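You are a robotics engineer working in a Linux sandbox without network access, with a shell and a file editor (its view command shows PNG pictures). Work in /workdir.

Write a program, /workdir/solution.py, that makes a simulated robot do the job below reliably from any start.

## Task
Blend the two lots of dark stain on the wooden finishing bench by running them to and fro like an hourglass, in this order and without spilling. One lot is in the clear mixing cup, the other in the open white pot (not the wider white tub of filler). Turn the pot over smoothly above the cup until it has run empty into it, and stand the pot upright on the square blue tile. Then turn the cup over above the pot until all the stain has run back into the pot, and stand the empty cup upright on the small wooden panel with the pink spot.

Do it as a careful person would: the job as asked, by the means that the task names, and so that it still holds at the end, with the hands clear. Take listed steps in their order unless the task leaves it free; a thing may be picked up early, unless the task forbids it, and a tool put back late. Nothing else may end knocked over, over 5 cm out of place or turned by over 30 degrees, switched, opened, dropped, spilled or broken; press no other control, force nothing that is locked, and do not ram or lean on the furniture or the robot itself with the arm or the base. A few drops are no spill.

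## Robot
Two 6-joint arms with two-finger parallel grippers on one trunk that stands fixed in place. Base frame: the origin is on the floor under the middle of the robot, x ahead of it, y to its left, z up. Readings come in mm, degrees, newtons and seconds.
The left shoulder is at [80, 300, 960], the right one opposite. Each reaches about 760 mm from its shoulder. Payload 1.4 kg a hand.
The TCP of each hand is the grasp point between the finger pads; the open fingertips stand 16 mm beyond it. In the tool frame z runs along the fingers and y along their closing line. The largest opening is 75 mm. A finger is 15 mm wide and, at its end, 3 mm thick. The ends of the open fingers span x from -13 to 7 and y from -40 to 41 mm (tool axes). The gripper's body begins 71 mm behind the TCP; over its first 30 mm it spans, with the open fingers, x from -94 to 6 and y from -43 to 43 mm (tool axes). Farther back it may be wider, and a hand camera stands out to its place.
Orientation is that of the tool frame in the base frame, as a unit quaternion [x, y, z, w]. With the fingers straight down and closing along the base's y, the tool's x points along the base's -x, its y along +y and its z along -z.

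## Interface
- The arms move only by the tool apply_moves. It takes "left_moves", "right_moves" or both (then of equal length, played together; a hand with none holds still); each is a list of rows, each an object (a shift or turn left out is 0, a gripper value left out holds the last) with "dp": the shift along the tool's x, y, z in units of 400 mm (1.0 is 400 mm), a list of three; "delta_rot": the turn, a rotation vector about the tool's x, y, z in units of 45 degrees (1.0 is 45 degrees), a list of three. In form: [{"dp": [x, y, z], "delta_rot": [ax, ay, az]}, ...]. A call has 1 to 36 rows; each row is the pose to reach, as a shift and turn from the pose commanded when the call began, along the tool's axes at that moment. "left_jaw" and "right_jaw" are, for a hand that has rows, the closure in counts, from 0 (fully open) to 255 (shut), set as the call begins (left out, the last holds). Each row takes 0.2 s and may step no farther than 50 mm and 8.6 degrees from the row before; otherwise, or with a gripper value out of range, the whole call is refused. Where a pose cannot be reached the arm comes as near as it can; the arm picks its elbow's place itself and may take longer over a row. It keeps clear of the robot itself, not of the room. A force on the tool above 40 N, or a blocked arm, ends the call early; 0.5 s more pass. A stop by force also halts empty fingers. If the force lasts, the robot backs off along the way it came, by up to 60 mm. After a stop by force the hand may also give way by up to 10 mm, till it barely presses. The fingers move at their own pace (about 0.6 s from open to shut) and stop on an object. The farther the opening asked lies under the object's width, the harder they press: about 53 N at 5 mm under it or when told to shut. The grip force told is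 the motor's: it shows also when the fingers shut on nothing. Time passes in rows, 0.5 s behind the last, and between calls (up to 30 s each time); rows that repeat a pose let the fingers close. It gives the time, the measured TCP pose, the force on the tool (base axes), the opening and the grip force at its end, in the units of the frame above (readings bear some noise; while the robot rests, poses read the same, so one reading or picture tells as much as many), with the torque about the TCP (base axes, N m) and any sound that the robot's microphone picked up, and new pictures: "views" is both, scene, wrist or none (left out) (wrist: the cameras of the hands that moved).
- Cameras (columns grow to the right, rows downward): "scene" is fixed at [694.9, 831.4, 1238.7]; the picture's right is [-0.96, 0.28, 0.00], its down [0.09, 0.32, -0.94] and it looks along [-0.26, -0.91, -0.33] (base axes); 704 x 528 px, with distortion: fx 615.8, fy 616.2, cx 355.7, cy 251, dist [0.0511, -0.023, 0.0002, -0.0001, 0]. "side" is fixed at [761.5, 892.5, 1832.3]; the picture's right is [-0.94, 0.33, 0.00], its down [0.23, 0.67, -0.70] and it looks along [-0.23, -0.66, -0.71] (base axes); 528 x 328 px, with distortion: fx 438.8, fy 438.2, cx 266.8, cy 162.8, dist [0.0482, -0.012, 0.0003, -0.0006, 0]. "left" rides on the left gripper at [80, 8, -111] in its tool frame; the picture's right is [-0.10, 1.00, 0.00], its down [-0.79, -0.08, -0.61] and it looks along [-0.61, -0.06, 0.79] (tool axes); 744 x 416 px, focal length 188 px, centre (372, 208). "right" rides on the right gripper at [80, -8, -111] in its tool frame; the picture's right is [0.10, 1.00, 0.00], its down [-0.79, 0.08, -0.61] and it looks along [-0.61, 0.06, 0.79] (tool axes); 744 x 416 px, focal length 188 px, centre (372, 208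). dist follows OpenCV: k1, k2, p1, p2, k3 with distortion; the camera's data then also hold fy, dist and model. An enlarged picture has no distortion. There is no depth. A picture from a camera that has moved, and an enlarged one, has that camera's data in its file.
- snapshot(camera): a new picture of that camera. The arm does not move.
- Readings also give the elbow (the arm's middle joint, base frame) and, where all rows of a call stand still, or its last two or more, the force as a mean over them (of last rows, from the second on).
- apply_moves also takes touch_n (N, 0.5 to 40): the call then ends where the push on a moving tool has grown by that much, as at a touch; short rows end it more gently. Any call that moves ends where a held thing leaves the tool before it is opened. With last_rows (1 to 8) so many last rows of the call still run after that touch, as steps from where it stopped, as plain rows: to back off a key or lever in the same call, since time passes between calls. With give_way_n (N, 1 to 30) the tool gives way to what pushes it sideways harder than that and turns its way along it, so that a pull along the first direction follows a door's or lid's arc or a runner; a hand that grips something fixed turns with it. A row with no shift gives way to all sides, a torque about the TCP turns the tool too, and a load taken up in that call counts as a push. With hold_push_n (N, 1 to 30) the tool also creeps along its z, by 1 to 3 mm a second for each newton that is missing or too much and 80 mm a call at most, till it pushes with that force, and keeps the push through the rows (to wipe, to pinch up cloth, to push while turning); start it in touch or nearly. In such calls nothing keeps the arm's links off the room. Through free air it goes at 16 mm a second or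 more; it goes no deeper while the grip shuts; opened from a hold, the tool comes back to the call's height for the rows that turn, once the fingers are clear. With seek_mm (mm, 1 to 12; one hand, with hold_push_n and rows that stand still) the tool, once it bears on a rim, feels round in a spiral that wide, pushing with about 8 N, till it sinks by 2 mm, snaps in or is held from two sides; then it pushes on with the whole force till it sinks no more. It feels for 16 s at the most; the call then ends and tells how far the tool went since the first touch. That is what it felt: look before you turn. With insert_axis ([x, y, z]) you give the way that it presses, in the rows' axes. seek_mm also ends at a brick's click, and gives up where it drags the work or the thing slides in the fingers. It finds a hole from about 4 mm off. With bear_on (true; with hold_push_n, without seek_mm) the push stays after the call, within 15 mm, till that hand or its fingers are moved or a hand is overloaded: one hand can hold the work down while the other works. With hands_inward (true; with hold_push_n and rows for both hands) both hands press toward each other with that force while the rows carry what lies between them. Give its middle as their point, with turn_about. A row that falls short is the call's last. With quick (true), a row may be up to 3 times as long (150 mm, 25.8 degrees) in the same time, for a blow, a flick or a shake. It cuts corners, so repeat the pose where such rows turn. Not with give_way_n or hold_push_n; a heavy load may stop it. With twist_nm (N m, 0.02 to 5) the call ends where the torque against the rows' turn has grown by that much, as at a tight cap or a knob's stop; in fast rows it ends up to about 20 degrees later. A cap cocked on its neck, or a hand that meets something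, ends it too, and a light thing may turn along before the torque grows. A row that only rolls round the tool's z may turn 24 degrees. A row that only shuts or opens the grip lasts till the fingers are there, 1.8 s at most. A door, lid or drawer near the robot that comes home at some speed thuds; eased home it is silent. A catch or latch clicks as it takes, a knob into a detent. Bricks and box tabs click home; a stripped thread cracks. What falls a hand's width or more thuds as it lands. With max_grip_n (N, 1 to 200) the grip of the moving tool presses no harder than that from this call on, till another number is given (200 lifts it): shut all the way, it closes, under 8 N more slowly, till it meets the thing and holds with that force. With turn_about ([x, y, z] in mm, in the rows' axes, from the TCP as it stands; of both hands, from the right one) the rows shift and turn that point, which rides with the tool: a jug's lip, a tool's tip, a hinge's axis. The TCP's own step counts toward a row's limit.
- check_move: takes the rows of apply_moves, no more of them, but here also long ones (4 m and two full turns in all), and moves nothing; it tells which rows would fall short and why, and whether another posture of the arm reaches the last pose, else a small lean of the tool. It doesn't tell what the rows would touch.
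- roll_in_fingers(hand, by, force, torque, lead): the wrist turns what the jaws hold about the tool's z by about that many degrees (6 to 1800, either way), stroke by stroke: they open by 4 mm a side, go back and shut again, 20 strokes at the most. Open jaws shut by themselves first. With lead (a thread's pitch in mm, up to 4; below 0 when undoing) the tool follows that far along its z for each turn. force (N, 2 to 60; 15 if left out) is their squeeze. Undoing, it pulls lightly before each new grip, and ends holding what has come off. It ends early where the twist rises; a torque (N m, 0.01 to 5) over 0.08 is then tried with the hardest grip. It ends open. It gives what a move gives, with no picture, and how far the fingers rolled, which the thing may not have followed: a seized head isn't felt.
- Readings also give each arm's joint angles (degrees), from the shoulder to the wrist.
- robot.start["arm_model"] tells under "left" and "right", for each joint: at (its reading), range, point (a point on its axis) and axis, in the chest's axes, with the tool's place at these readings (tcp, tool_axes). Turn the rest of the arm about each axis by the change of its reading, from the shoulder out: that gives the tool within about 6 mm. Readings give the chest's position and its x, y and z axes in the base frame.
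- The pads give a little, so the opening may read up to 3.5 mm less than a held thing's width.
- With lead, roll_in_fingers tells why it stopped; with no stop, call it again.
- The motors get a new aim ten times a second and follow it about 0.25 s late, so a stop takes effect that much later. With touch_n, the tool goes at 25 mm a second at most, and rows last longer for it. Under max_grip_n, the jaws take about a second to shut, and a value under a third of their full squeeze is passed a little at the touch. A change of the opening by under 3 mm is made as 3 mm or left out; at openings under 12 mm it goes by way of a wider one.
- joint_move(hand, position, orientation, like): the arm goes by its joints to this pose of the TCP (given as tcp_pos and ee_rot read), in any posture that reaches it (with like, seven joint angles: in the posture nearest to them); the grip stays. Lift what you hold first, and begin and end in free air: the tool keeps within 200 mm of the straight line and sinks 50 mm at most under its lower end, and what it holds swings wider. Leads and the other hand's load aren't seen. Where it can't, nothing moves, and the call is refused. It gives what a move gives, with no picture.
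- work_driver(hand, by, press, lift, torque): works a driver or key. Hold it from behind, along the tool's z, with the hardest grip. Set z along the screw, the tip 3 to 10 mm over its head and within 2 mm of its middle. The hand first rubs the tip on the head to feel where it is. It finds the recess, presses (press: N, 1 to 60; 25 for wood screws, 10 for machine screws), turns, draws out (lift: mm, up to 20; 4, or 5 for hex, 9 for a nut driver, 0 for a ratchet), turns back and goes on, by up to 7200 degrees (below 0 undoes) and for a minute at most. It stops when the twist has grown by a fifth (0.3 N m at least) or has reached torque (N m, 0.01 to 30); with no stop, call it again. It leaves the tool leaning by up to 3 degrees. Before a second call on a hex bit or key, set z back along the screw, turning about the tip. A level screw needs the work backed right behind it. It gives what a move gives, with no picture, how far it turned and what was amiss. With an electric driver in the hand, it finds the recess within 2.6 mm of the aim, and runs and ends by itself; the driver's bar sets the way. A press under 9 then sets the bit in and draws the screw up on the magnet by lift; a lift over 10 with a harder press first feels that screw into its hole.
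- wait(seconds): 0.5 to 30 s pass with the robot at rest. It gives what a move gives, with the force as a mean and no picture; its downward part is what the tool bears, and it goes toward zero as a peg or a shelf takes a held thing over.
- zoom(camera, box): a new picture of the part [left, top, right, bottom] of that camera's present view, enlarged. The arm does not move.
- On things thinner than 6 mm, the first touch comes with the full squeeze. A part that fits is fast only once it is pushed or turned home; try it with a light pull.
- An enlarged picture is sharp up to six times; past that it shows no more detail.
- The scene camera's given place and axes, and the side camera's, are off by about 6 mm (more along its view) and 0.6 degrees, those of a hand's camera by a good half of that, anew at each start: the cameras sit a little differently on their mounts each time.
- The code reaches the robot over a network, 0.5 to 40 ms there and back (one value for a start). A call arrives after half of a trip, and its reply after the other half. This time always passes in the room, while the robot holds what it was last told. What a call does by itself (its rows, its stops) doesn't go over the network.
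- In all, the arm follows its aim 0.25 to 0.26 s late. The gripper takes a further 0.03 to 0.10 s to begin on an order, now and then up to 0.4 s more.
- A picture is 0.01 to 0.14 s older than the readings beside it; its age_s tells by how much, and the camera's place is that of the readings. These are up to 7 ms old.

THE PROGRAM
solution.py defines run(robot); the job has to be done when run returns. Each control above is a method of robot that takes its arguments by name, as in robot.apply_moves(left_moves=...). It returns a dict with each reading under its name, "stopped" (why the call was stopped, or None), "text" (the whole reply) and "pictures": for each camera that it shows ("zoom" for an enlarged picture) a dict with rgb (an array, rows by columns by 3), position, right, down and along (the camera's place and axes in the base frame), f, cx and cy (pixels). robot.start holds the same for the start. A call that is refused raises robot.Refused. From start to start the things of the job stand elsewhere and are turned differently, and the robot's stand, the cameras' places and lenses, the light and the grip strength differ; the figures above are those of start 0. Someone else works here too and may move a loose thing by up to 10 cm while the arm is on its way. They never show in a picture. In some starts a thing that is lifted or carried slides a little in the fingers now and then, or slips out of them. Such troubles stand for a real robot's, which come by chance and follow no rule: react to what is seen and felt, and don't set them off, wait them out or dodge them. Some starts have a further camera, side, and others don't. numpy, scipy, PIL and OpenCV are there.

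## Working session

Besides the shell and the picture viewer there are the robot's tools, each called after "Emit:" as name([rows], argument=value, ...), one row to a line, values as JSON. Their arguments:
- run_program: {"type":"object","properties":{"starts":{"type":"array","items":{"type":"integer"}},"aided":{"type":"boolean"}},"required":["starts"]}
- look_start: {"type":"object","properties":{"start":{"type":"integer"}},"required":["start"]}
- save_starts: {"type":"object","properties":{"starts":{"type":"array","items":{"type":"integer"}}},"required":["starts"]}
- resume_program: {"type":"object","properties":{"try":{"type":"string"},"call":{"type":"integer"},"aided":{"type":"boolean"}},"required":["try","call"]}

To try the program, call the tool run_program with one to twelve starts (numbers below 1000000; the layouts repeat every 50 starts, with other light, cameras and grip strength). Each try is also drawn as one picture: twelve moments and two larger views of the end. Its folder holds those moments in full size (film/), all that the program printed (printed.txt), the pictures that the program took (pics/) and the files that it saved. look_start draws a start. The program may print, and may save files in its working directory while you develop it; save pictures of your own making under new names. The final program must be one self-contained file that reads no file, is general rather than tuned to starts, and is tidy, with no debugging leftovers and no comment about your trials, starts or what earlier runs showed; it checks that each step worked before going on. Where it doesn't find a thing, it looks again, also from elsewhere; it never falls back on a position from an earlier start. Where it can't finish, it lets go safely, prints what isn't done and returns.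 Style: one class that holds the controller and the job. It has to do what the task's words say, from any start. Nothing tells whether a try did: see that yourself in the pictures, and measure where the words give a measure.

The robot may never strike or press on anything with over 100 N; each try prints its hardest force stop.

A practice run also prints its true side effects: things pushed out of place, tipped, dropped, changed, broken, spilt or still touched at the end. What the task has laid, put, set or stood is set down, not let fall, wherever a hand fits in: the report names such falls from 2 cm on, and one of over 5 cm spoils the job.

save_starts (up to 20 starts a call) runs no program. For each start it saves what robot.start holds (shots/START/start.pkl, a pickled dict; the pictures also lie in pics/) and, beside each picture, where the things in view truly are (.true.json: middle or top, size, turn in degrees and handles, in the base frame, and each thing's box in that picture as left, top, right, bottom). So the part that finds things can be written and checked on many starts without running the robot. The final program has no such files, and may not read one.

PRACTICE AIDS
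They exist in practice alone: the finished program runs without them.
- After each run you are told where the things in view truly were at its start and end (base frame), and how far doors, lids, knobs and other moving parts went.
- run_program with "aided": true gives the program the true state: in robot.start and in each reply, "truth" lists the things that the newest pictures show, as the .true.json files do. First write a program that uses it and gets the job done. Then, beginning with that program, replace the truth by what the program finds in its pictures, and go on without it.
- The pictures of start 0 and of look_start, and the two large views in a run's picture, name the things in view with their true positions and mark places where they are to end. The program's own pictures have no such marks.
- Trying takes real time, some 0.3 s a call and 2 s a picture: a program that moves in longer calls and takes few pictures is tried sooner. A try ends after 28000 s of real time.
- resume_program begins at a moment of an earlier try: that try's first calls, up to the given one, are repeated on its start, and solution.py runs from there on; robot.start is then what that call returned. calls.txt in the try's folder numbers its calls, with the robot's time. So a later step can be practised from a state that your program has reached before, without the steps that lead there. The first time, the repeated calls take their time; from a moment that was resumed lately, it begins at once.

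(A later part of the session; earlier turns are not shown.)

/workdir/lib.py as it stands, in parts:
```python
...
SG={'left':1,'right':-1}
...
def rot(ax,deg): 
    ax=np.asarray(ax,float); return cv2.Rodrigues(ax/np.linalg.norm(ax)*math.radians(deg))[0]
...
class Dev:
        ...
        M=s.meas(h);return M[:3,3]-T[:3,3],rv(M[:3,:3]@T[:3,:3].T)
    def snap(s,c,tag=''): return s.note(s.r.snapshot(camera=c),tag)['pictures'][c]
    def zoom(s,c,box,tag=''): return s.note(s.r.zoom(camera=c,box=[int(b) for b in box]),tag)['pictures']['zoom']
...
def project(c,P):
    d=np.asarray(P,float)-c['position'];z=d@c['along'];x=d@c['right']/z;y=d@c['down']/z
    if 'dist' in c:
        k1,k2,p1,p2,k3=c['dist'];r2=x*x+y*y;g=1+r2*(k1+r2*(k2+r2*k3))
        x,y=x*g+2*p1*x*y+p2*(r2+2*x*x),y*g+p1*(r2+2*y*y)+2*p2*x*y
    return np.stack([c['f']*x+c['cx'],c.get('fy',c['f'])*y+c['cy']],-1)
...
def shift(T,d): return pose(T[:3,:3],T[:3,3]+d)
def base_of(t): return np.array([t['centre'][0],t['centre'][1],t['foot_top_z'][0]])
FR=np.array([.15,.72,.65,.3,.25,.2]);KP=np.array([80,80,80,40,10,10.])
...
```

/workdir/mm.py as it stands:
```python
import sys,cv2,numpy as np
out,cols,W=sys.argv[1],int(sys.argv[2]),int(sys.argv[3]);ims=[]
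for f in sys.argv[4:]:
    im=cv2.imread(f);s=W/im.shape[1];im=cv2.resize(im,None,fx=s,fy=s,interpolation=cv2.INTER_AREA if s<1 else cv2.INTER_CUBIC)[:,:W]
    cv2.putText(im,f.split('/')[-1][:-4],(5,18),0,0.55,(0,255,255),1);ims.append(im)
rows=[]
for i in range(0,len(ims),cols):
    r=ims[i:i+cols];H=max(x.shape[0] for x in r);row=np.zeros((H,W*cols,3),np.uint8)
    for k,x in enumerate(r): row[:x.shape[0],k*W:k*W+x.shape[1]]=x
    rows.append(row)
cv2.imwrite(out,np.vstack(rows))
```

Emit:
run_program(starts=[0,1,2,4,5,7,8,12,13,17,28,29], aided=true)

```text
start 0: the program ran to its end; ended at 25 s after 24 calls; force stops 0; side effects: none; picture: runs/008_start0/film.png
truly, at the start (base frame, mm): stain pot middle [540.0, -26.0, 900.0], turned -125.0 degrees; mixing cup middle [542.0, 119.0, 895.0], turned 115.0 degrees; wall tile middle [586.0, -201.0, 853.0], turned -155.0 degrees; filled panel middle [561.0, 290.0, 859.0], turned -90.0 degrees; spray can middle [560.0, -330.0, 933.0], turned 90.0 degrees; filler tub middle [521.0, 450.0, 900.0], turned -90.0 degrees; spray can button middle [560.0, -330.0, 1027.0], slid to -0.0 (shut 0.0, open 4.0); painted slat middle [681.0, 410.0, 860.0], turned -90.0 degrees; wax tin middle [741.0, 190.0, 864.0], turned -90.0 degrees; sanding drawer middle [644.0, -140.0, 663.0], slid to 0.0 (shut 0.0, open 360.0); painted slat middle [771.0, 410.0, 860.0], turned -90.0 degrees; primer dish middle [761.0, -110.0, 873.0], turned -180.0 degrees; oil dish middle [761.0, 50.0, 873.0], turned -180.0 degrees; paint brush middle [840.0, -290.0, 858.0], turned 0.0 degrees
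truly, at the end (base frame, mm): stain pot middle [540.0, -26.0, 900.0], turned -125.0 degrees; mixing cup middle [542.0, 119.0, 895.0], turned 115.0 degrees; wall tile middle [586.0, -201.0, 853.0], turned -155.0 degrees; filled panel middle [561.0, 290.0, 859.0], turned -90.0 degrees; spray can button middle [560.0, -330.0, 1027.0], slid to -0.0 (shut 0.0, open 4.0); spray can middle [560.0, -330.0, 933.0], turned 90.0 degrees; filler tub middle [521.0, 450.0, 900.0], turned -90.0 degrees; wax tin middle [741.0, 190.0, 864.0], turned -90.0 degrees; primer dish middle [761.0, -110.0, 873.0], turned -180.0 degrees; painted slat middle [681.0, 410.0, 860.0], turned -90.0 degrees; oil dish middle [761.0, 50.0, 873.0], turned -180.0 degrees
truly, parts that move: spray can button slides from 0 (shut) to 4 (open) mm: -0 at the start, -0 to -0 on the way, -0 at the end; sanding drawer slides from 0 (shut) to 360 (open) mm: 0 at the start, 0 to 0 on the way, 0 at the end; mixer speed dial turns from 0 (shut) to 160 (open) degrees: 0 at the start, 0 to 0 on the way, 0 at the end

start 1: the program ran to its end; ended at 25 s after 24 calls; force stops 0; side effects: none; picture: runs/008_start1/film.png
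truly, at the start (base frame, mm): stain pot middle [644.0, -42.0, 900.0], turned 118.0 degrees; mixing cup middle [590.0, 121.0, 895.0], turned 24.0 degrees; wall tile middle [617.0, -198.0, 853.0], turned 2.0 degrees; filled panel middle [557.0, 255.0, 859.0], turned 173.0 degrees; spray can middle [560.0, -330.0, 933.0], turned 90.0 degrees; filler tub middle [560.0, 415.0, 900.0], turned -90.0 degrees; spray can button middle [560.0, -330.0, 1027.0], slid to -0.0 (shut 0.0, open 4.0); painted slat middle [720.0, 375.0, 860.0], turned -90.0 degrees; sanding drawer middle [644.0, -140.0, 663.0], slid to 0.0 (shut 0.0, open 360.0); mixer speed dial middle [660.0, 605.0, 905.0], turned to 0.0 degrees (shut 0.0, open 160.0); wax tin middle [780.0, 155.0, 864.0], turned -90.0 degrees; painted slat middle [810.0, 375.0, 860.0], turned -90.0 degrees; primer dish middle [800.0, -145.0, 873.0], turned -180.0 degrees
truly, at the end (base frame, mm): stain pot middle [644.0, -42.0, 900.0], turned 118.0 degrees; mixing cup middle [590.0, 121.0, 895.0], turned 24.0 degrees; wall tile middle [617.0, -198.0, 853.0], turned 2.0 degrees; filled panel middle [557.0, 255.0, 859.0], turned 173.0 degrees; spray can button middle [560.0, -330.0, 1027.0], slid to -0.0 (shut 0.0, open 4.0); spray can middle [560.0, -330.0, 933.0], turned 90.0 degrees; filler tub middle [560.0, 415.0, 900.0], turned -90.0 degrees; wax tin middle [780.0, 155.0, 864.0], turned -90.0 degrees; painted slat middle [720.0, 375.0, 860.0], turned -90.0 degrees; hood fan switch middle [525.0, -480.0, 1378.0], turned to -0.0 degrees (shut 0.0, open 50.0); primer dish middle [800.0, -145.0, 873.0], turned -180.0 degrees
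truly, parts that move: spray can button slides from 0 (shut) to 4 (open) mm: -0 at the start, -0 to -0 on the way, -0 at the end; sanding drawer slides from 0 (shut) to 360 (open) mm: 0 at the start, 0 to 0 on the way, 0 at the end; mixer speed dial turns from 0 (shut) to 160 (open) degrees: 0 at the start, 0 to 0 on the way, 0 at the end; hood fan switch turns from 0 (shut) to 50 (open) degrees: -0 at the start, -0 to -0 on the way, -0 at the end

start 2: the program ran to its end; ended at 25 s after 24 calls; force stops 0; side effects: none; picture: runs/008_start2/film.png
truly, at the start (base frame, mm): stain pot middle [714.0, 69.0, 900.0], turned 85.0 degrees; mixing cup middle [599.0, 169.0, 895.0], turned -99.0 degrees; wall tile middle [565.0, -100.0, 853.0], turned -9.0 degrees; filled panel middle [650.0, 325.0, 859.0], turned -90.0 degrees; spray can middle [610.0, -330.0, 933.0], turned 90.0 degrees; spray can button middle [610.0, -330.0, 1027.0], slid to -0.0 (shut 0.0, open 4.0); filler tub middle [610.0, 485.0, 900.0], turned -90.0 degrees; painted slat middle [770.0, 445.0, 860.0], turned -90.0 degrees; sanding drawer middle [694.0, -140.0, 663.0], slid to 0.0 (shut 0.0, open 360.0); mixer speed dial middle [710.0, 605.0, 905.0], turned to 0.0 degrees (shut 0.0, open 160.0); wax tin middle [830.0, 225.0, 864.0], turned -90.0 degrees
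truly, at the end (base frame, mm): stain pot middle [714.0, 69.0, 900.0], turned 85.0 degrees; mixing cup middle [599.0, 169.0, 895.0], turned -99.0 degrees; wall tile middle [565.0, -100.0, 853.0], turned -9.0 degrees; filled panel middle [650.0, 325.0, 859.0], turned -90.0 degrees; spray can button middle [610.0, -330.0, 1027.0], slid to -0.0 (shut 0.0, open 4.0); spray can middle [610.0, -330.0, 933.0], turned 90.0 degrees; filler tub middle [610.0, 485.0, 900.0], turned -90.0 degrees
truly, parts that move: spray can button slides from 0 (shut) to 4 (open) mm: -0 at the start, -0 to -0 on the way, -0 at the end; sanding drawer slides from 0 (shut) to 360 (open) mm: 0 at the start, 0 to 0 on the way, 0 at the end; mixer speed dial turns from 0 (shut) to 160 (open) degrees: 0 at the start, 0 to 0 on the way, 0 at the end

start 4: the program ran to its end; ended at 24 s after 24 calls; force stops 0; side effects: none; picture: runs/008_start4/film.png
truly, at the start (base frame, mm): stain pot middle [591.0, -4.0, 900.0], turned 144.0 degrees; mixing cup middle [612.0, 133.0, 895.0], turned -88.0 degrees; wall tile middle [627.0, -174.0, 853.0], turned -24.0 degrees; filled panel middle [625.0, 276.0, 859.0], turned -167.0 degrees; spray can middle [560.0, -330.0, 933.0], turned 90.0 degrees; spray can button middle [560.0, -330.0, 1027.0], slid to -0.0 (shut 0.0, open 4.0); filler tub middle [611.0, 450.0, 900.0], turned -90.0 degrees; sanding drawer middle [644.0, -140.0, 663.0], slid to 0.0 (shut 0.0, open 360.0); painted slat middle [771.0, 410.0, 860.0], turned -90.0 degrees; mixer speed dial middle [660.0, 605.0, 905.0], turned to 0.0 degrees (shut 0.0, open 160.0); wax tin middle [831.0, 190.0, 864.0], turned -90.0 degrees; paint brush middle [840.0, -290.0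, 858.0], turned 0.0 degrees
truly, at the end (base frame, mm): stain pot middle [591.0, -4.0, 900.0], turned 144.0 degrees; mixing cup middle [612.0, 133.0, 895.0], turned -88.0 degrees; wall tile middle [627.0, -174.0, 853.0], turned -24.0 degrees; filled panel middle [625.0, 276.0, 859.0], turned -167.0 degrees; spray can button middle [560.0, -330.0, 1027.0], slid to -0.0 (shut 0.0, open 4.0); spray can middle [560.0, -330.0, 933.0], turned 90.0 degrees; filler tub middle [611.0, 450.0, 900.0], turned -90.0 degrees; hood fan switch middle [525.0, -480.0, 1378.0], turned to -0.0 degrees (shut 0.0, open 50.0)
truly, parts that move: spray can button slides from 0 (shut) to 4 (open) mm: -0 at the start, -0 to -0 on the way, -0 at the end; sanding drawer slides from 0 (shut) to 360 (open) mm: 0 at the start, 0 to 0 on the way, 0 at the end; mixer speed dial turns from 0 (shut) to 160 (open) degrees: 0 at the start, 0 to 0 on the way, 0 at the end; hood fan switch turns from 0 (shut) to 50 (open) degrees: -0 at the start, -0 to -0 on the way, -0 at the end

start 5: the program ran to its end; ended at 25 s after 24 calls; force stops 0; side effects: none; picture: runs/008_start5/film.png
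truly, at the start (base frame, mm): stain pot middle [585.0, -34.0, 900.0], turned 170.0 degrees; mixing cup middle [655.0, 146.0, 895.0], turned -177.0 degrees; wall tile middle [615.0, -219.0, 853.0], turned -115.0 degrees; filled panel middle [644.0, 290.0, 859.0], turned -90.0 degrees; spray can middle [560.0, -330.0, 933.0], turned 90.0 degrees; spray can button middle [560.0, -330.0, 1027.0], slid to -0.0 (shut 0.0, open 4.0); filler tub middle [604.0, 450.0, 900.0], turned -90.0 degrees; sanding drawer middle [644.0, -140.0, 663.0], slid to 0.0 (shut 0.0, open 360.0); painted slat middle [764.0, 410.0, 860.0], turned -90.0 degrees; mixer speed dial middle [660.0, 605.0, 905.0], turned to 0.0 degrees (shut 0.0, open 160.0); wax tin middle [824.0, 190.0, 864.0], turned -90.0 degrees; paint brush middle [840.0, -290.0, 858.0], turned 0.0 degrees
truly, at the end (base frame, mm): stain pot middle [585.0, -34.0, 900.0], turned 170.0 degrees; mixing cup middle [655.0, 146.0, 895.0], turned -177.0 degrees; wall tile middle [615.0, -219.0, 853.0], turned -115.0 degrees; filled panel middle [644.0, 290.0, 859.0], turned -90.0 degrees; spray can button middle [560.0, -330.0, 1027.0], slid to -0.0 (shut 0.0, open 4.0); spray can middle [560.0, -330.0, 933.0], turned 90.0 degrees; filler tub middle [604.0, 450.0, 900.0], turned -90.0 degrees; hood fan switch middle [525.0, -480.0, 1378.0], turned to -0.0 degrees (shut 0.0, open 50.0)
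truly, parts that move: spray can button slides from 0 (shut) to 4 (open) mm: -0 at the start, -0 to -0 on the way, -0 at the end; sanding drawer slides from 0 (shut) to 360 (open) mm: 0 at the start, 0 to 0 on the way, 0 at the end; mixer speed dial turns from 0 (shut) to 160 (open) degrees: 0 at the start, 0 to 0 on the way, 0 at the end; hood fan switch turns from 0 (shut) to 50 (open) degrees: -0 at the start, -0 to -0 on the way, -0 at the end

start 7: the program ran to its end; ended at 26 s after 24 calls; force stops 0; side effects: none; picture: runs/008_start7/film.png
truly, at the start (base frame, mm): stain pot middle [521.0, -29.0, 900.0], turned -170.0 degrees; mixing cup middle [615.0, 108.0, 895.0], turned 177.0 degrees; wall tile middle [518.0, -213.0, 853.0], turned 10.0 degrees; filled panel middle [520.0, 284.0, 859.0], turned 82.0 degrees; spray can middle [560.0, -330.0, 933.0], turned 90.0 degrees; filler tub middle [515.0, 450.0, 900.0], turned -90.0 degrees; spray can button middle [560.0, -330.0, 1027.0], slid to -0.0 (shut 0.0, open 4.0); painted slat middle [675.0, 410.0, 860.0], turned -90.0 degrees; wax tin middle [735.0, 190.0, 864.0], turned -90.0 degrees; sanding drawer middle [644.0, -140.0, 663.0], slid to 0.0 (shut 0.0, open 360.0); painted slat middle [765.0, 410.0, 860.0], turned -90.0 degrees; primer dish middle [755.0, -110.0, 873.0], turned -180.0 degrees; oil dish middle [755.0, 50.0, 873.0], turned -180.0 degrees; paint brush middle [840.0, -290.0, 858.0], turned 0.0 degrees
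truly, at the end (base frame, mm): stain pot middle [521.0, -29.0, 900.0], turned -170.0 degrees; mixing cup middle [615.0, 108.0, 895.0], turned 177.0 degrees; wall tile middle [518.0, -213.0, 853.0], turned 10.0 degrees; filled panel middle [520.0, 284.0, 859.0], turned 82.0 degrees; spray can button middle [560.0, -330.0, 1027.0], slid to -0.0 (shut 0.0, open 4.0); spray can middle [560.0, -330.0, 933.0], turned 90.0 degrees; filler tub middle [515.0, 450.0, 900.0], turned -90.0 degrees; wax tin middle [735.0, 190.0, 864.0], turned -90.0 degrees; primer dish middle [755.0, -110.0, 873.0], turned -180.0 degrees; painted slat middle [675.0, 410.0, 860.0], turned -90.0 degrees; oil dish middle [755.0, 50.0, 873.0], turned -180.0 degrees
truly, parts that move: spray can button slides from 0 (shut) to 4 (open) mm: -0 at the start, -0 to -0 on the way, -0 at the end; sanding drawer slides from 0 (shut) to 360 (open) mm: 0 at the start, 0 to 0 on the way, 0 at the end; mixer speed dial turns from 0 (shut) to 160 (open) degrees: 0 at the start, 0 to 0 on the way, 0 at the end; hood fan switch turns from 0 (shut) to 50 (open) degrees: -0 at the start, -0 to -0 on the way, -0 at the end

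start 8: the program ran to its end; ended at 27 s after 24 calls; force stops 0; side effects: none; picture: runs/008_start8/film.png
truly, at the start (base frame, mm): stain pot middle [659.0, 12.0, 900.0], turned 87.0 degrees; mixing cup middle [553.0, 131.0, 895.0], turned 110.0 degrees; wall tile middle [593.0, -137.0, 853.0], turned 89.0 degrees; filled panel middle [568.0, 296.0, 859.0], turned 165.0 degrees; spray can middle [560.0, -280.0, 933.0], turned 90.0 degrees; spray can button middle [560.0, -280.0, 1027.0], slid to -0.0 (shut 0.0, open 4.0); filler tub middle [560.0, 465.0, 900.0], turned -90.0 degrees; painted slat middle [720.0, 425.0, 860.0], turned -90.0 degrees; sanding drawer middle [644.0, -90.0, 663.0], slid to 0.0 (shut 0.0, open 360.0); wax tin middle [780.0, 205.0, 864.0], turned -90.0 degrees; painted slat middle [810.0, 425.0, 860.0], turned -90.0 degrees; mixer speed dial middle [660.0, 655.0, 905.0], turned to 0.0 degrees (shut 0.0, open 160.0)
truly, at the end (base frame, mm): stain pot middle [659.0, 12.0, 900.0], turned 87.0 degrees; mixing cup middle [553.0, 131.0, 895.0], turned 110.0 degrees; wall tile middle [593.0, -137.0, 853.0], turned 89.0 degrees; filled panel middle [568.0, 296.0, 859.0], turned 165.0 degrees; spray can button middle [560.0, -280.0, 1027.0], slid to -0.0 (shut 0.0, open 4.0); spray can middle [560.0, -280.0, 933.0], turned 90.0 degrees; filler tub middle [560.0, 465.0, 900.0], turned -90.0 degrees; wax tin middle [780.0, 205.0, 864.0], turned -90.0 degrees
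truly, parts that move: spray can button slides from 0 (shut) to 4 (open) mm: -0 at the start, -0 to -0 on the way, -0 at the end; sanding drawer slides from 0 (shut) to 360 (open) mm: 0 at the start, 0 to 0 on the way, 0 at the end; mixer speed dial turns from 0 (shut) to 160 (open) degrees: 0 at the start, 0 to 0 on the way, 0 at the end

start 12: the program ran to its end; ended at 26 s after 24 calls; force stops 0; side effects: none; picture: runs/008_start12/film.png
truly, at the start (base frame, mm): stain pot middle [613.0, -2.0, 900.0], turned -51.0 degrees; mixing cup middle [680.0, 119.0, 895.0], turned 180.0 degrees; wall tile middle [690.0, -246.0, 853.0], turned 153.0 degrees; filled panel middle [650.0, 259.0, 859.0], turned -90.0 degrees; spray can middle [610.0, -380.0, 933.0], turned 90.0 degrees; filler tub middle [610.0, 419.0, 900.0], turned -90.0 degrees; spray can button middle [610.0, -380.0, 1027.0], slid to -0.0 (shut 0.0, open 4.0); painted slat middle [770.0, 379.0, 860.0], turned -90.0 degrees; sanding drawer middle [694.0, -190.0, 663.0], slid to 0.0 (shut 0.0, open 360.0); mixer speed dial middle [710.0, 555.0, 905.0], turned to 0.0 degrees (shut 0.0, open 160.0)
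truly, at the end (base frame, mm): stain pot middle [613.0, -2.0, 900.0], turned -51.0 degrees; mixing cup middle [680.0, 119.0, 895.0], turned 180.0 degrees; wall tile middle [690.0, -246.0, 853.0], turned 153.0 degrees; filled panel middle [650.0, 259.0, 859.0], turned -90.0 degrees; spray can button middle [610.0, -380.0, 1027.0], slid to -0.0 (shut 0.0, open 4.0); spray can middle [610.0, -380.0, 933.0], turned 90.0 degrees; filler tub middle [610.0, 419.0, 900.0], turned -90.0 degrees
truly, parts that move: spray can button slides from 0 (shut) to 4 (open) mm: -0 at the start, -0 to -0 on the way, -0 at the end; sanding drawer slides from 0 (shut) to 360 (open) mm: 0 at the start, 0 to 0 on the way, 0 at the end; mixer speed dial turns from 0 (shut) to 160 (open) degrees: 0 at the start, 0 to 0 on the way, 0 at the end

start 13: the program ran to its end; ended at 26 s after 24 calls; force stops 0; side effects: none; picture: runs/008_start13/film.png
truly, at the start (base frame, mm): stain pot middle [620.0, 17.0, 900.0], turned 162.0 degrees; mixing cup middle [542.0, 137.0, 895.0], turned 2.0 degrees; wall tile middle [571.0, -142.0, 853.0], turned -142.0 degrees; filled panel middle [600.0, 275.0, 859.0], turned -90.0 degrees; spray can middle [560.0, -380.0, 933.0], turned 90.0 degrees; filler tub middle [560.0, 435.0, 900.0], turned -90.0 degrees; spray can button middle [560.0, -380.0, 1027.0], slid to -0.0 (shut 0.0, open 4.0); painted slat middle [720.0, 395.0, 860.0], turned -90.0 degrees; sanding drawer middle [644.0, -190.0, 663.0], slid to 0.0 (shut 0.0, open 360.0); mixer speed dial middle [660.0, 555.0, 905.0], turned to 0.0 degrees (shut 0.0, open 160.0); wax tin middle [780.0, 175.0, 864.0], turned -90.0 degrees; painted slat middle [810.0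, 395.0, 860.0], turned -90.0 degrees; primer dish middle [800.0, -125.0, 873.0], turned -180.0 degrees
truly, at the end (base frame, mm): stain pot middle [620.0, 17.0, 900.0], turned 162.0 degrees; mixing cup middle [542.0, 137.0, 895.0], turned 2.0 degrees; wall tile middle [571.0, -142.0, 853.0], turned -142.0 degrees; filled panel middle [600.0, 275.0, 859.0], turned -90.0 degrees; spray can button middle [560.0, -380.0, 1027.0], slid to -0.0 (shut 0.0, open 4.0); spray can middle [560.0, -380.0, 933.0], turned 90.0 degrees; filler tub middle [560.0, 435.0, 900.0], turned -90.0 degrees; wax tin middle [780.0, 175.0, 864.0], turned -90.0 degrees; painted slat middle [720.0, 395.0, 860.0], turned -90.0 degrees; primer dish middle [800.0, -125.0, 873.0], turned -180.0 degrees
truly, parts that move: spray can button slides from 0 (shut) to 4 (open) mm: -0 at the start, -0 to -0 on the way, -0 at the end; sanding drawer slides from 0 (shut) to 360 (open) mm: 0 at the start, 0 to 0 on the way, 0 at the end; mixer speed dial turns from 0 (shut) to 160 (open) degrees: 0 at the start, 0 to 0 on the way, 0 at the end

start 17: the program ran to its end; ended at 23 s after 24 calls; force stops 0; side effects: none; picture: runs/008_start17/film.png
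truly, at the start (base frame, mm): stain pot middle [616.0, -102.0, 900.0], turned 121.0 degrees; mixing cup middle [624.0, 35.0, 895.0], turned -72.0 degrees; wall tile middle [558.0, -262.0, 853.0], turned 78.0 degrees; filled panel middle [539.0, 171.0, 859.0], turned -10.0 degrees; filler tub middle [560.0, 347.0, 900.0], turned -90.0 degrees; spray can middle [560.0, -380.0, 933.0], turned 90.0 degrees; spray can button middle [560.0, -380.0, 1027.0], slid to -0.0 (shut 0.0, open 4.0); painted slat middle [720.0, 307.0, 860.0], turned -90.0 degrees; sanding drawer middle [644.0, -190.0, 663.0], slid to 0.0 (shut 0.0, open 360.0); mixer speed dial middle [660.0, 555.0, 905.0], turned to 0.0 degrees (shut 0.0, open 160.0); primer dish middle [800.0, -213.0, 873.0], turned -180.0 degrees; painted slat middle [810.0, 307.0, 860.0], turned -90.0 degrees; wax tin middle [780.0, 87.0, 864.0], turned -90.0 degrees
truly, at the end (base frame, mm): stain pot middle [616.0, -102.0, 900.0], turned 121.0 degrees; mixing cup middle [624.0, 35.0, 895.0], turned -72.0 degrees; wall tile middle [558.0, -262.0, 853.0], turned 78.0 degrees; filled panel middle [539.0, 171.0, 859.0], turned -10.0 degrees; spray can button middle [560.0, -380.0, 1027.0], slid to -0.0 (shut 0.0, open 4.0); spray can middle [560.0, -380.0, 933.0], turned 90.0 degrees; filler tub middle [560.0, 347.0, 900.0], turned -90.0 degrees; painted slat middle [720.0, 307.0, 860.0], turned -90.0 degrees; wax tin middle [780.0, 87.0, 864.0], turned -90.0 degrees; primer dish middle [800.0, -213.0, 873.0], turned -180.0 degrees
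truly, parts that move: spray can button slides from 0 (shut) to 4 (open) mm: -0 at the start, -0 to -0 on the way, -0 at the end; sanding drawer slides from 0 (shut) to 360 (open) mm: 0 at the start, 0 to 0 on the way, 0 at the end; mixer speed dial turns from 0 (shut) to 160 (open) degrees: 0 at the start, 0 to 0 on the way, 0 at the end

start 28: the program ran to its end; ended at 25 s after 24 calls; force stops 0; side effects: none; picture: runs/008_start28/film.png
truly, at the start (base frame, mm): stain pot middle [589.0, -61.0, 900.0], turned 160.0 degrees; mixing cup middle [743.0, 144.0, 895.0], turned 2.0 degrees; wall tile middle [715.0, -208.0, 853.0], turned 44.0 degrees; filled panel middle [582.0, 186.0, 859.0], turned -99.0 degrees; spray can middle [610.0, -380.0, 933.0], turned 90.0 degrees; filler tub middle [641.0, 400.0, 900.0], turned -90.0 degrees; spray can button middle [610.0, -380.0, 1027.0], slid to -0.0 (shut 0.0, open 4.0); sanding drawer middle [694.0, -190.0, 663.0], slid to 0.0 (shut 0.0, open 360.0); mixer speed dial middle [710.0, 555.0, 905.0], turned to 0.0 degrees (shut 0.0, open 160.0); painted slat middle [801.0, 360.0, 860.0], turned -90.0 degrees
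truly, at the end (base frame, mm): stain pot middle [589.0, -61.0, 900.0], turned 160.0 degrees; mixing cup middle [743.0, 144.0, 895.0], turned 2.0 degrees; wall tile middle [715.0, -208.0, 853.0], turned 44.0 degrees; filled panel middle [582.0, 186.0, 859.0], turned -99.0 degrees; spray can button middle [610.0, -380.0, 1027.0], slid to -0.0 (shut 0.0, open 4.0); spray can middle [610.0, -380.0, 933.0], turned 90.0 degrees; filler tub middle [641.0, 400.0, 900.0], turned -90.0 degrees
truly, parts that move: spray can button slides from 0 (shut) to 4 (open) mm: -0 at the start, -0 to -0 on the way, -0 at the end; sanding drawer slides from 0 (shut) to 360 (open) mm: 0 at the start, 0 to 0 on the way, 0 at the end; mixer speed dial turns from 0 (shut) to 160 (open) degrees: 0 at the start, 0 to 0 on the way, 0 at the end; hood fan switch turns from 0 (shut) to 50 (open) degrees: -0 at the start, -0 to -0 on the way, -0 at the end

start 29: the program ran to its end; ended at 25 s after 24 calls; force stops 0; side effects: none; picture: runs/008_start29/film.png
truly, at the start (base frame, mm): stain pot middle [612.0, 14.0, 900.0], turned 164.0 degrees; mixing cup middle [747.0, 20.0, 895.0], turned -154.0 degrees; wall tile middle [581.0, -220.0, 853.0], turned 93.0 degrees; filled panel middle [671.0, 264.0, 859.0], turned 0.0 degrees; spray can middle [610.0, -330.0, 933.0], turned 90.0 degrees; spray can button middle [610.0, -330.0, 1027.0], slid to -0.0 (shut 0.0, open 4.0); filler tub middle [647.0, 450.0, 900.0], turned -90.0 degrees; sanding drawer middle [694.0, -140.0, 663.0], slid to 0.0 (shut 0.0, open 360.0); painted slat middle [807.0, 410.0, 860.0], turned -90.0 degrees; mixer speed dial middle [710.0, 605.0, 905.0], turned to 0.0 degrees (shut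 0.0, open 160.0)
truly, at the end (base frame, mm): stain pot middle [612.0, 14.0, 900.0], turned 164.0 degrees; mixing cup middle [747.0, 20.0, 895.0], turned -154.0 degrees; wall tile middle [581.0, -220.0, 853.0], turned 93.0 degrees; filled panel middle [671.0, 264.0, 859.0], turned 0.0 degrees; spray can button middle [610.0, -330.0, 1027.0], slid to -0.0 (shut 0.0, open 4.0); spray can middle [610.0, -330.0, 933.0], turned 90.0 degrees; filler tub middle [647.0, 450.0, 900.0], turned -90.0 degrees
truly, parts that move: spray can button slides from 0 (shut) to 4 (open) mm: -0 at the start, -0 to -0 on the way, -0 at the end; sanding drawer slides from 0 (shut) to 360 (open) mm: 0 at the start, 0 to 0 on the way, 0 at the end; mixer speed dial turns from 0 (shut) to 160 (open) degrees: 0 at the start, 0 to 0 on the way, 0 at the end
```

```bash
cd /workdir; ls runs/008_start2/pics | grep png | tr '\n' ' '; python3 mm.py v/a.png 2 744 $(ls runs/008_start2/pics/*.png | sed -n '5,6p;8p;14p') $(ls runs/008_start29/pics/*.png | sed -n '5,6p')
```

```text
000_left.png 000_right.png 000_scene.png 000_side.png 002_left.png 005_right.png 007_right.png 008_zoom.png 011_right.png 012_zoom.png 014_right.png 015_zoom.png 019_left.png 020_zoom.png 022_left.png 023_zoom.png 025_left.png 026_zoom.png 
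```

View /workdir/v/a.png

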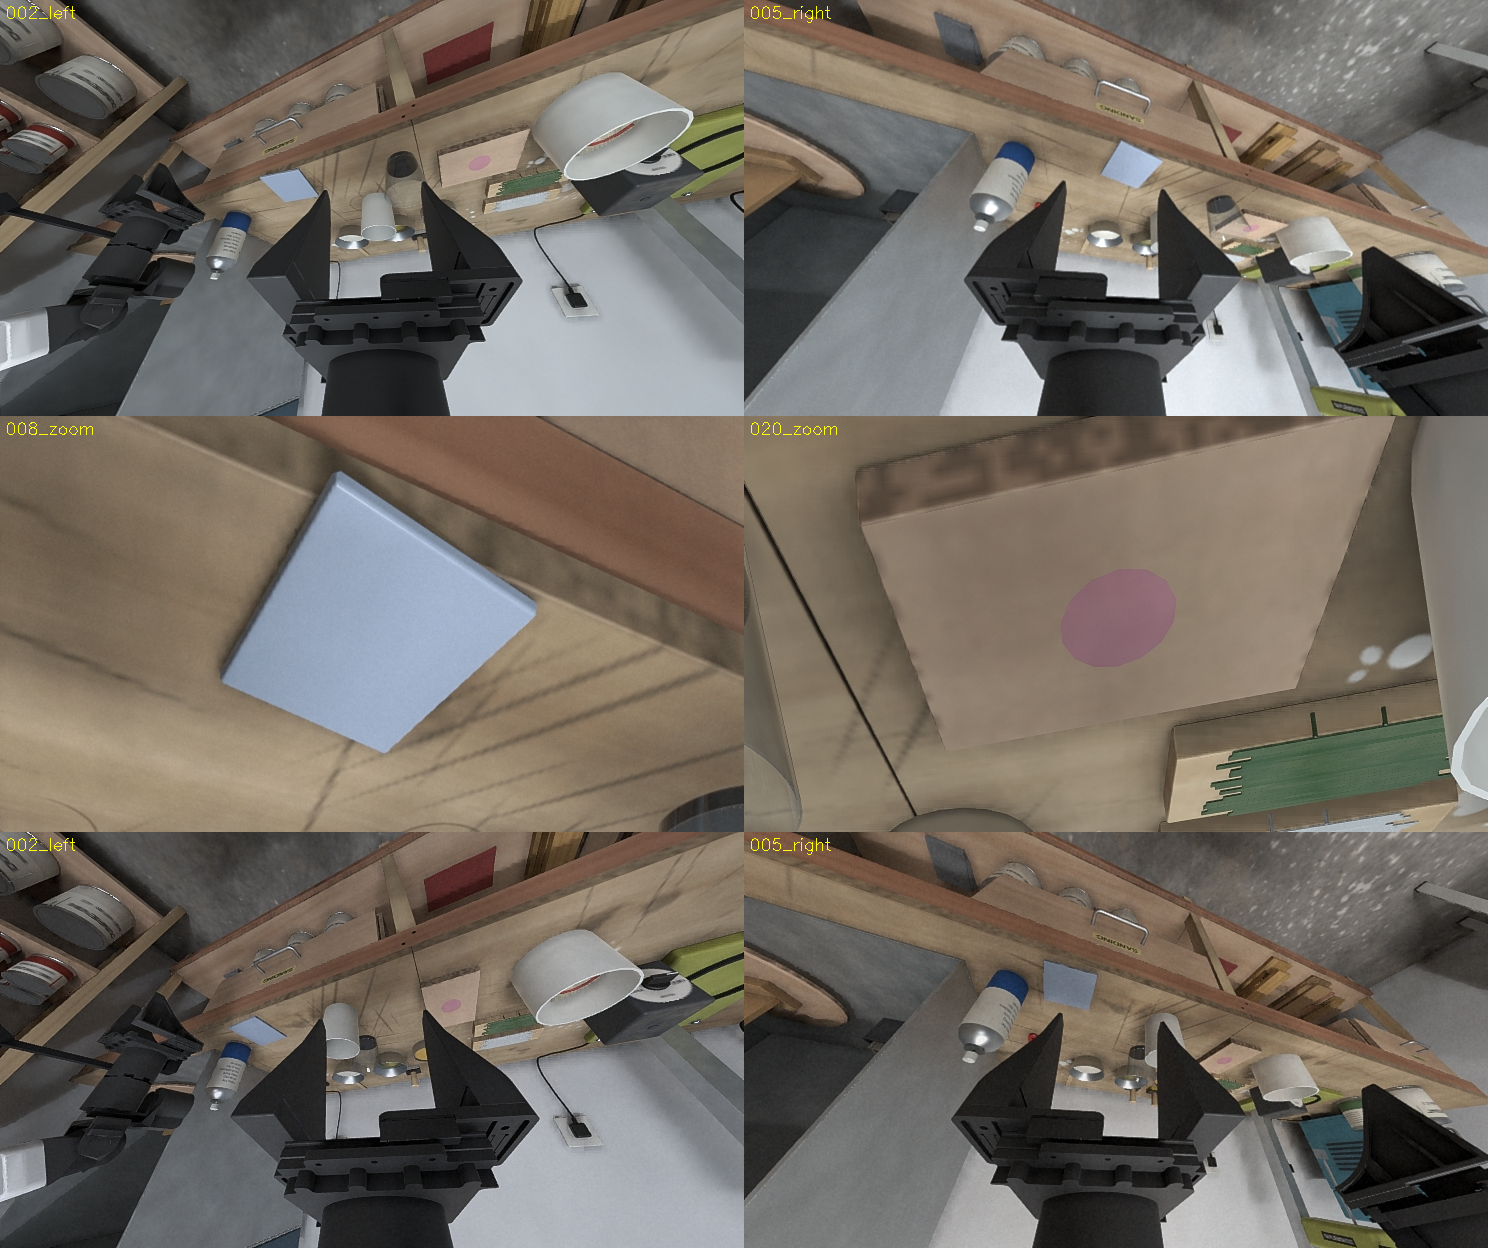

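```bash
cd /workdir; cat > vis.py <<'E'
from lib import *
SH={'pot':dict(rb=41.,rt=44.,h=100.),'cup':dict(rb=34.,rt=43.,h=90.),'tub':dict(rb=62.,rt=63.,h=100.),'can':dict(rb=32.,rt=32.,h=40.),
    'spot':dict(rb=22.,rt=22.,h=.01),'tile':dict(half=(50.,50.),h=7.),'panel':dict(half=(80.,55.),h=18.)}
NAME={'pot':'stain pot','cup':'mixing cup','tub':'filler tub','can':'spray can','spot':'filled panel','panel':'filled panel','tile':'wall tile'}
def outline(sh,eye,n=12):
    """eye (N,3) in the thing's frame -> points, tangents (N,4n,3)"""
    u=(np.arange(n)+.5)/n;N=len(eye);h=sh['h']
    if 'half' in sh:
        P=[];D=[]
        for k in range(4):
            nv=np.array([math.cos(k*math.pi/2),math.sin(k*math.pi/2),0]);t=np.cross(Z,nv);a,b=sh['half'][k%2],sh['half'][1-k%2]
            z=np.where(eye@nv>a,0,h)
            P.append(nv*a+(2*u-1)[None,:,None]*.92*b*t+z[:,None,None]*Z);D.append(np.broadcast_to(t,(N,n,3)))
        return np.concatenate(P,1),np.concatenate(D,1)
    rb,rt=sh['rb'],sh['rt'];az=np.arctan2(eye[:,1],eye[:,0])[:,None];dist=np.hypot(eye[:,0],eye[:,1])
    w=np.arccos(np.clip((rb+(rt-rb)*eye[:,2]/h)/dist,-1,1))[:,None]
    a_base=az+w*(2*u-1)*np.where(eye[:,2:]>0,1,(np.pi-w)/np.maximum(w,.01))+np.where(eye[:,2:]>0,0,np.pi)
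    a_rim=np.where(eye[:,2:]>h,az+np.pi+(np.pi-w)*(2*u-1),az+w*(2*u-1))
    a=np.concatenate([a_base,az+w+0*u,a_rim,az-w+0*u],1);f=np.concatenate([0*u,u,0*u+1,u[::-1]]);side=np.repeat([0,1,0,1],n)
    c,s=np.cos(a),np.sin(a);r=rb+(rt-rb)*f
    P=np.stack([r*c,r*s,h*f+0*a],-1)
    D=np.where(side[:,None],np.stack([(rt-rb)/h*c,(rt-rb)/h*s,1+0*a],-1),np.stack([-s,c,0*a],-1))
    return P,D
def feats(c,sig=.8):
    g=np.log(cv2.GaussianBlur(c['rgb'].astype(np.float32),(0,0),sig)+10)
    return np.stack([g[...,0]-g[...,2],g.mean(-1),g[...,1]-(g[...,0]+g[...,2])/2],-1)
def sample(F,u):
    s=u.shape[:-1];u=u.reshape(-1,2).astype(np.float32);n=len(u);u=np.vstack([u,np.zeros((-n%512,2),np.float32)]).reshape(-1,512,2)
    o=cv2.remap(F,u[...,0],u[...,1],cv2.INTER_LINEAR,borderMode=cv2.BORDER_REPLICATE)
    return o.reshape((-1,)+F.shape[2:])[:n].reshape(s+F.shape[2:])
def contour(c,sh,R,t,n=12):
    """R (N,3,3), t (N,3) -> object points, pixels, outward normals"""
    eye=np.einsum('nji,nj->ni',R,c['position']-t);P,D=outline(sh,eye,n);Rt=R.transpose(0,2,1)
    W=P@Rt+t[:,None];u=project(c,W);d=project(c,W+D@Rt)-u
    nv=np.stack([d[...,1],-d[...,0]],-1);nv/=np.linalg.norm(nv,axis=-1,keepdims=True)+1e-9
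    nv*=np.sign((nv*(u-u.mean(1,keepdims=True))).sum(-1))[...,None]
    return P,u,nv
def resp(kind,d):
    dc,dl,dm=d[...,0],d[...,1],d[...,2]
    if kind in('pot','tub'): return np.maximum(dc/.2,np.abs(dl)/.6)
    if kind=='cup': return np.maximum(dc,0)/.12+np.maximum(dl,0)/.5
    if kind in('tile','can'): return dc/.4
    if kind=='spot': return dm/.15
    if kind=='panel': return np.maximum(dm,0)/.04+np.abs(dl)/.3
def inside(c,u,m=2):
    H,W=c['rgb'].shape[:2];return (u[...,0]>m)&(u[...,0]<W-1-m)&(u[...,1]>m)&(u[...,1]<H-1-m)
def edges(F,kind,u,nv,w):
    s=np.linspace(-w,w,25);g=max(1.,w/8)
    q=u[:,None]+s[:,None]*nv[:,None];e=resp(kind,sample(F,q+g*nv[:,None])-sample(F,q-g*nv[:,None]))
    e=np.maximum(e,0);E=e.reshape(4,-1,25).copy();E[:,1:]+=.5*e.reshape(4,-1,25)[:,:-1];E[:,:-1]+=.5*e.reshape(4,-1,25)[:,1:];e=E.reshape(-1,25)/2
    k=(np.sqrt(e)*np.exp(-.5*(s/w)**2)).argmax(1);i=np.arange(len(u));top=e[i,k]
    wt=np.maximum(e-.6*top[:,None],0)*(np.abs(s-s[k][:,None])<=1.5*g)+1e-9*(s==s[k][:,None])
    return (wt*s).sum(1)/wt.sum(1),np.minimum(top,1)
def moved(c,p,about=None):
    R=cv2.Rodrigues(np.radians(p[:3]))[0];o=dict(c);about=c['position'] if about is None else about
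    for k in('right','down','along'): o[k]=R@c[k]
    o['position']=about+R@(c['position']-about)+p[3:6];return o
def tpose(kind,t):
    b=base_of(t)
    if kind=='spot': b[2]=t['foot_top_z'][1]
    return rot(Z,t['yaw']),b
def draw(im,u,col=(0,255,0)):
    for p in u.reshape(-1,2):
        if np.abs(p).max()<5000: cv2.circle(im,(int(p[0]*16),int(p[1]*16)),14,col,-1,cv2.LINE_AA,4)
E
cat > an2.py <<'E'
from vis import *
import glob,sys
def truecam(pics,T,kinds,p0=None):
    Fs=[feats(c) for c in pics];c=pics[0];obj=[(k,)+tpose(k,T[NAME[k]]) for k in kinds if NAME[k] in T]
    F2=feats(c,1.5)
    if p0 is None:
        best=(-9,None);rng=np.random.default_rng(0);mu=np.zeros(6);sd=np.array([3,3,3,8,8,8.])
        for it in range(7):
            ps=mu+sd*rng.normal(size=(120 if it else 400,6));sc=[]
            for p in ps:
                cc=moved(c,p);s=0
                for k,R,t in obj:
                    if k=='panel' or (t-cc['position'])@cc['along']<60: continue
                    P,u,nv=contour(cc,SH[k],R[None],t[None],5);m=5-it*.5
                    s+=(np.clip(resp(k,sample(F2,u+m*nv)-sample(F2,u-m*nv)),-.3,1)*inside(c,u)).mean()
                sc.append(s)
            el=ps[np.argsort(sc)[-12:]];mu=el.mean(0);sd=.6*el.std(0)+.4*sd*.6
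        p0=mu
    p=p0.copy()
    for w in(5,4,3,2,2,1.5,1.2,1.2):
        A=[np.diag(1/np.array([4,4,4,15,15,15.]))];b=[-A[0]@p];rs=[]
        for c,F in zip(pics,Fs):
            cc=moved(c,p);z=c['f']/187.6
            for k,R,t in obj:
                if (t-cc['position'])@cc['along']<60: continue
                P,u,nv=(x[0] for x in contour(cc,SH[k],R[None],t[None],14));s,q=edges(F,k,u,nv,w*z**.7);W=P@R.T+t
                J=np.stack([((project(moved(c,p+e*.01),W)-u)*nv).sum(1)/.01 for e in np.eye(6)],1)
                wt=np.sqrt(q*inside(c,u)/(1+(s/(w*z**.7*.35))**2))/(1.5*z**.5)*(.5 if k in('tub','can') else 1)
                A.append(J*wt[:,None]);b.append(s*wt)
        A=np.vstack(A);b=np.concatenate(b);p+=np.linalg.lstsq(A,b,rcond=None)[0]
    return p,obj
if __name__=='__main__':
  out=[];ims=[]
  for f in sorted(glob.glob('runs/008_*/log.pkl')):
    L=pickle.load(open(f,'rb'));T=L[-1][5]
    for i,(tag,r,M,C,Q,_) in enumerate(L):
        if tag=='survey' or tag.startswith('pre '):
            h=list(r['pictures'])[0];pics=[r['pictures'][h]]+([L[i+1][1]['pictures']['zoom']] if tag!='survey' else [])
            p,obj=truecam(pics,T,['pot','cup','tile','spot','panel','tub','can'])
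            out.append((f,h,tag,Q[h],M[h],pics[0]['position'],p))
            c=pics[-1];im=c['rgb'][...,::-1].copy();cc=moved(c,p)
            for k,R,t in obj:
                if (t-cc['position'])@cc['along']>60: draw(im,contour(cc,SH[k],R[None],t[None])[1])
            cv2.imwrite('v/t_%s_%d.png'%(f[9:-8],i),im)
  pickle.dump(out,open('truecams.pkl','wb'))
E
time python3 an2.py; python3 - <<'E'
from lib import *
for f,h,tag,q,M,pos,p in sorted(pickle.load(open('truecams.pkl','rb')),key=lambda x:(x[0],x[1]))[:32]:
    R=cv2.Rodrigues(np.radians(p[:3]))[0];tcp=pos+R@(M[:3,3]-pos)+p[3:]-M[:3,3]
    A=rot(Z,SG[h]*q[0])
    print(f[9:-8],h[0],tag[-6:],'rot(arm frame)',A@p[:3],'cam',A@p[3:],'tcp',A@tcp)
E
python3 mm.py v/a.png 3 600 $(ls v/t_start1_*.png) v/t_start29_2.png
```

```text
start0 l survey rot(arm frame) [-0.5 -1.7  1. ] cam [-6.8 -1.2 -2.9] tcp [-4.5  0.1  0.4]
start0 l  panel rot(arm frame) [-0.8 -1.3  0.4] cam [-8.4 -1.6  0.3] tcp [-8.7 -0.4  3.5]
start0 l ng cup rot(arm frame) [-0.  -2.3  0.6] cam [-10.2  -3.9  -6.7] tcp [-10.   -2.3  -1.2]
start0 l in pot rot(arm frame) [-0.2 -1.7  0.3] cam [-6.5 -1.2 -5.3] tcp [-6.1 -0.5 -1.2]
start0 r survey rot(arm frame) [0.1 1.8 3.1] cam [ -7.1 -12.5  -0.9] tcp [-9.7 -6.3 -4.4]
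start0 r l tile rot(arm frame) [-2.1  2.8  2.8] cam [ -5.4 -12.4  -6. ] tcp [ -5.3  -5.2 -13.2]
start0 r in pot rot(arm frame) [-1.8  2.   3.1] cam [ -7.6 -15.5  -7.1] tcp [ -9.   -8.9 -12.2]
start0 r ng cup rot(arm frame) [-2.3  3.9  1.7] cam [-13.3 -14.2  -0.5] tcp [-13.6 -10.2 -10.1]
start1 l survey rot(arm frame) [ 1.4  2.8 -4. ] cam [ 2.6  5.3 -1.1] tcp [-1.5 -0.1 -6.4]
start1 l  panel rot(arm frame) [ 4.   2.9 -2.9] cam [ 1.7  3.3 -4.7] tcp [  0.9  -3.4 -12.4]
start1 l ng cup rot(arm frame) [ 4.6  1.5 -2.9] cam [ -3.4   5.5 -12.1] tcp [ -4.4   0.1 -16.5]
start1 l in pot rot(arm frame) [ 4.4  1.9 -2.9] cam [  2.4  14.  -13.9] tcp [  2.2   6.3 -19.4]
start1 r survey rot(arm frame) [ 0.5 -3.8 -2.9] cam [-9.3  8.7 -2.3] tcp [-4.4  3.7  5.2]
start1 r l tile rot(arm frame) [ 2. -3. -1.] cam [-5.4  4.1  6.5] tcp [-6.2  1.1 13.8]
start1 r in pot rot(arm frame) [ 2.  -4.3 -1.7] cam [-11.3   6.   -2.3] tcp [-11.6   1.6   8.2]
start1 r ng cup rot(arm frame) [ 1.8 -3.8 -1.4] cam [-10.4   9.4  -0.3] tcp [-11.5   5.5   8.8]
start12 l survey rot(arm frame) [1.2 0.3 0.9] cam [-2.7 -4.4 -3.7] tcp [-3.1 -0.9 -4.2]
start12 l  panel rot(arm frame) [0.3 0.3 1.3] cam [-3.5 -8.3 -4.2] tcp [-3.3 -5.3 -5. ]
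start12 l ng cup rot(arm frame) [ 0.4 -0.   1.1] cam [-2.6 -4.3 -6.7] tcp [-2.5 -1.7 -6.7]
start12 l in pot rot(arm frame) [0.2 0.7 1.1] cam [-2.1 -4.4 -5.8] tcp [-1.7 -1.9 -7.4]
start12 r survey rot(arm frame) [ 1.4  0.  -1.6] cam [-7.9 -1.2  0.9] tcp [-8.  -2.3  0.7]
start12 r l tile rot(arm frame) [ 2.1 -0.5 -0.7] cam [-11.3  -1.2  -3.6] tcp [-11.   -2.3  -2.2]
start12 r in pot rot(arm frame) [ 1.7  0.4 -0.3] cam [-8.9 -5.5 -4.6] tcp [-8.9 -6.  -5.3]
start12 r ng cup rot(arm frame) [ 1.5  1.  -0.5] cam [-11.1  -4.   -2.8] tcp [-10.8  -5.5  -5.1]
start13 l survey rot(arm frame) [ 0.5 -0.9 -2.8] cam [-7.2  2.6  0. ] tcp [-5.9 -2.2  1.9]
start13 l  panel rot(arm frame) [ 2.6 -0.5 -2.4] cam [-8.8  4.8  1.3] tcp [-9.4 -1.7  2.1]
start13 l ng cup rot(arm frame) [ 3.  -0.8 -2.3] cam [-7.7  4.8 -2.9] tcp [-8.3 -1.5 -1.7]
start13 l in pot rot(arm frame) [ 2.7 -0.9 -2.5] cam [-7.9  8.9 -4.8] tcp [-8.7  2.1 -3.1]
start13 r survey rot(arm frame) [-0.9 -0.9 -1.2] cam [-9.8  5.  -3. ] tcp [-8.7  1.3 -1.2]
start13 r l tile rot(arm frame) [-0.1 -0.5 -1.1] cam [-10.9   5.5  -4.1] tcp [-10.6   2.8  -2.9]
start13 r in pot rot(arm frame) [ 0.  -0.2 -1.5] cam [-10.    3.7  -4.4] tcp [-9.8  0.2 -3.8]
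start13 r ng cup rot(arm frame) [ 0.2  0.5 -2.2] cam [-9.7  4.8 -2. ] tcp [-9.6 -0.5 -3.2]
real	2m4.562s
user	2m3.495s
sys	0m0.380s
```

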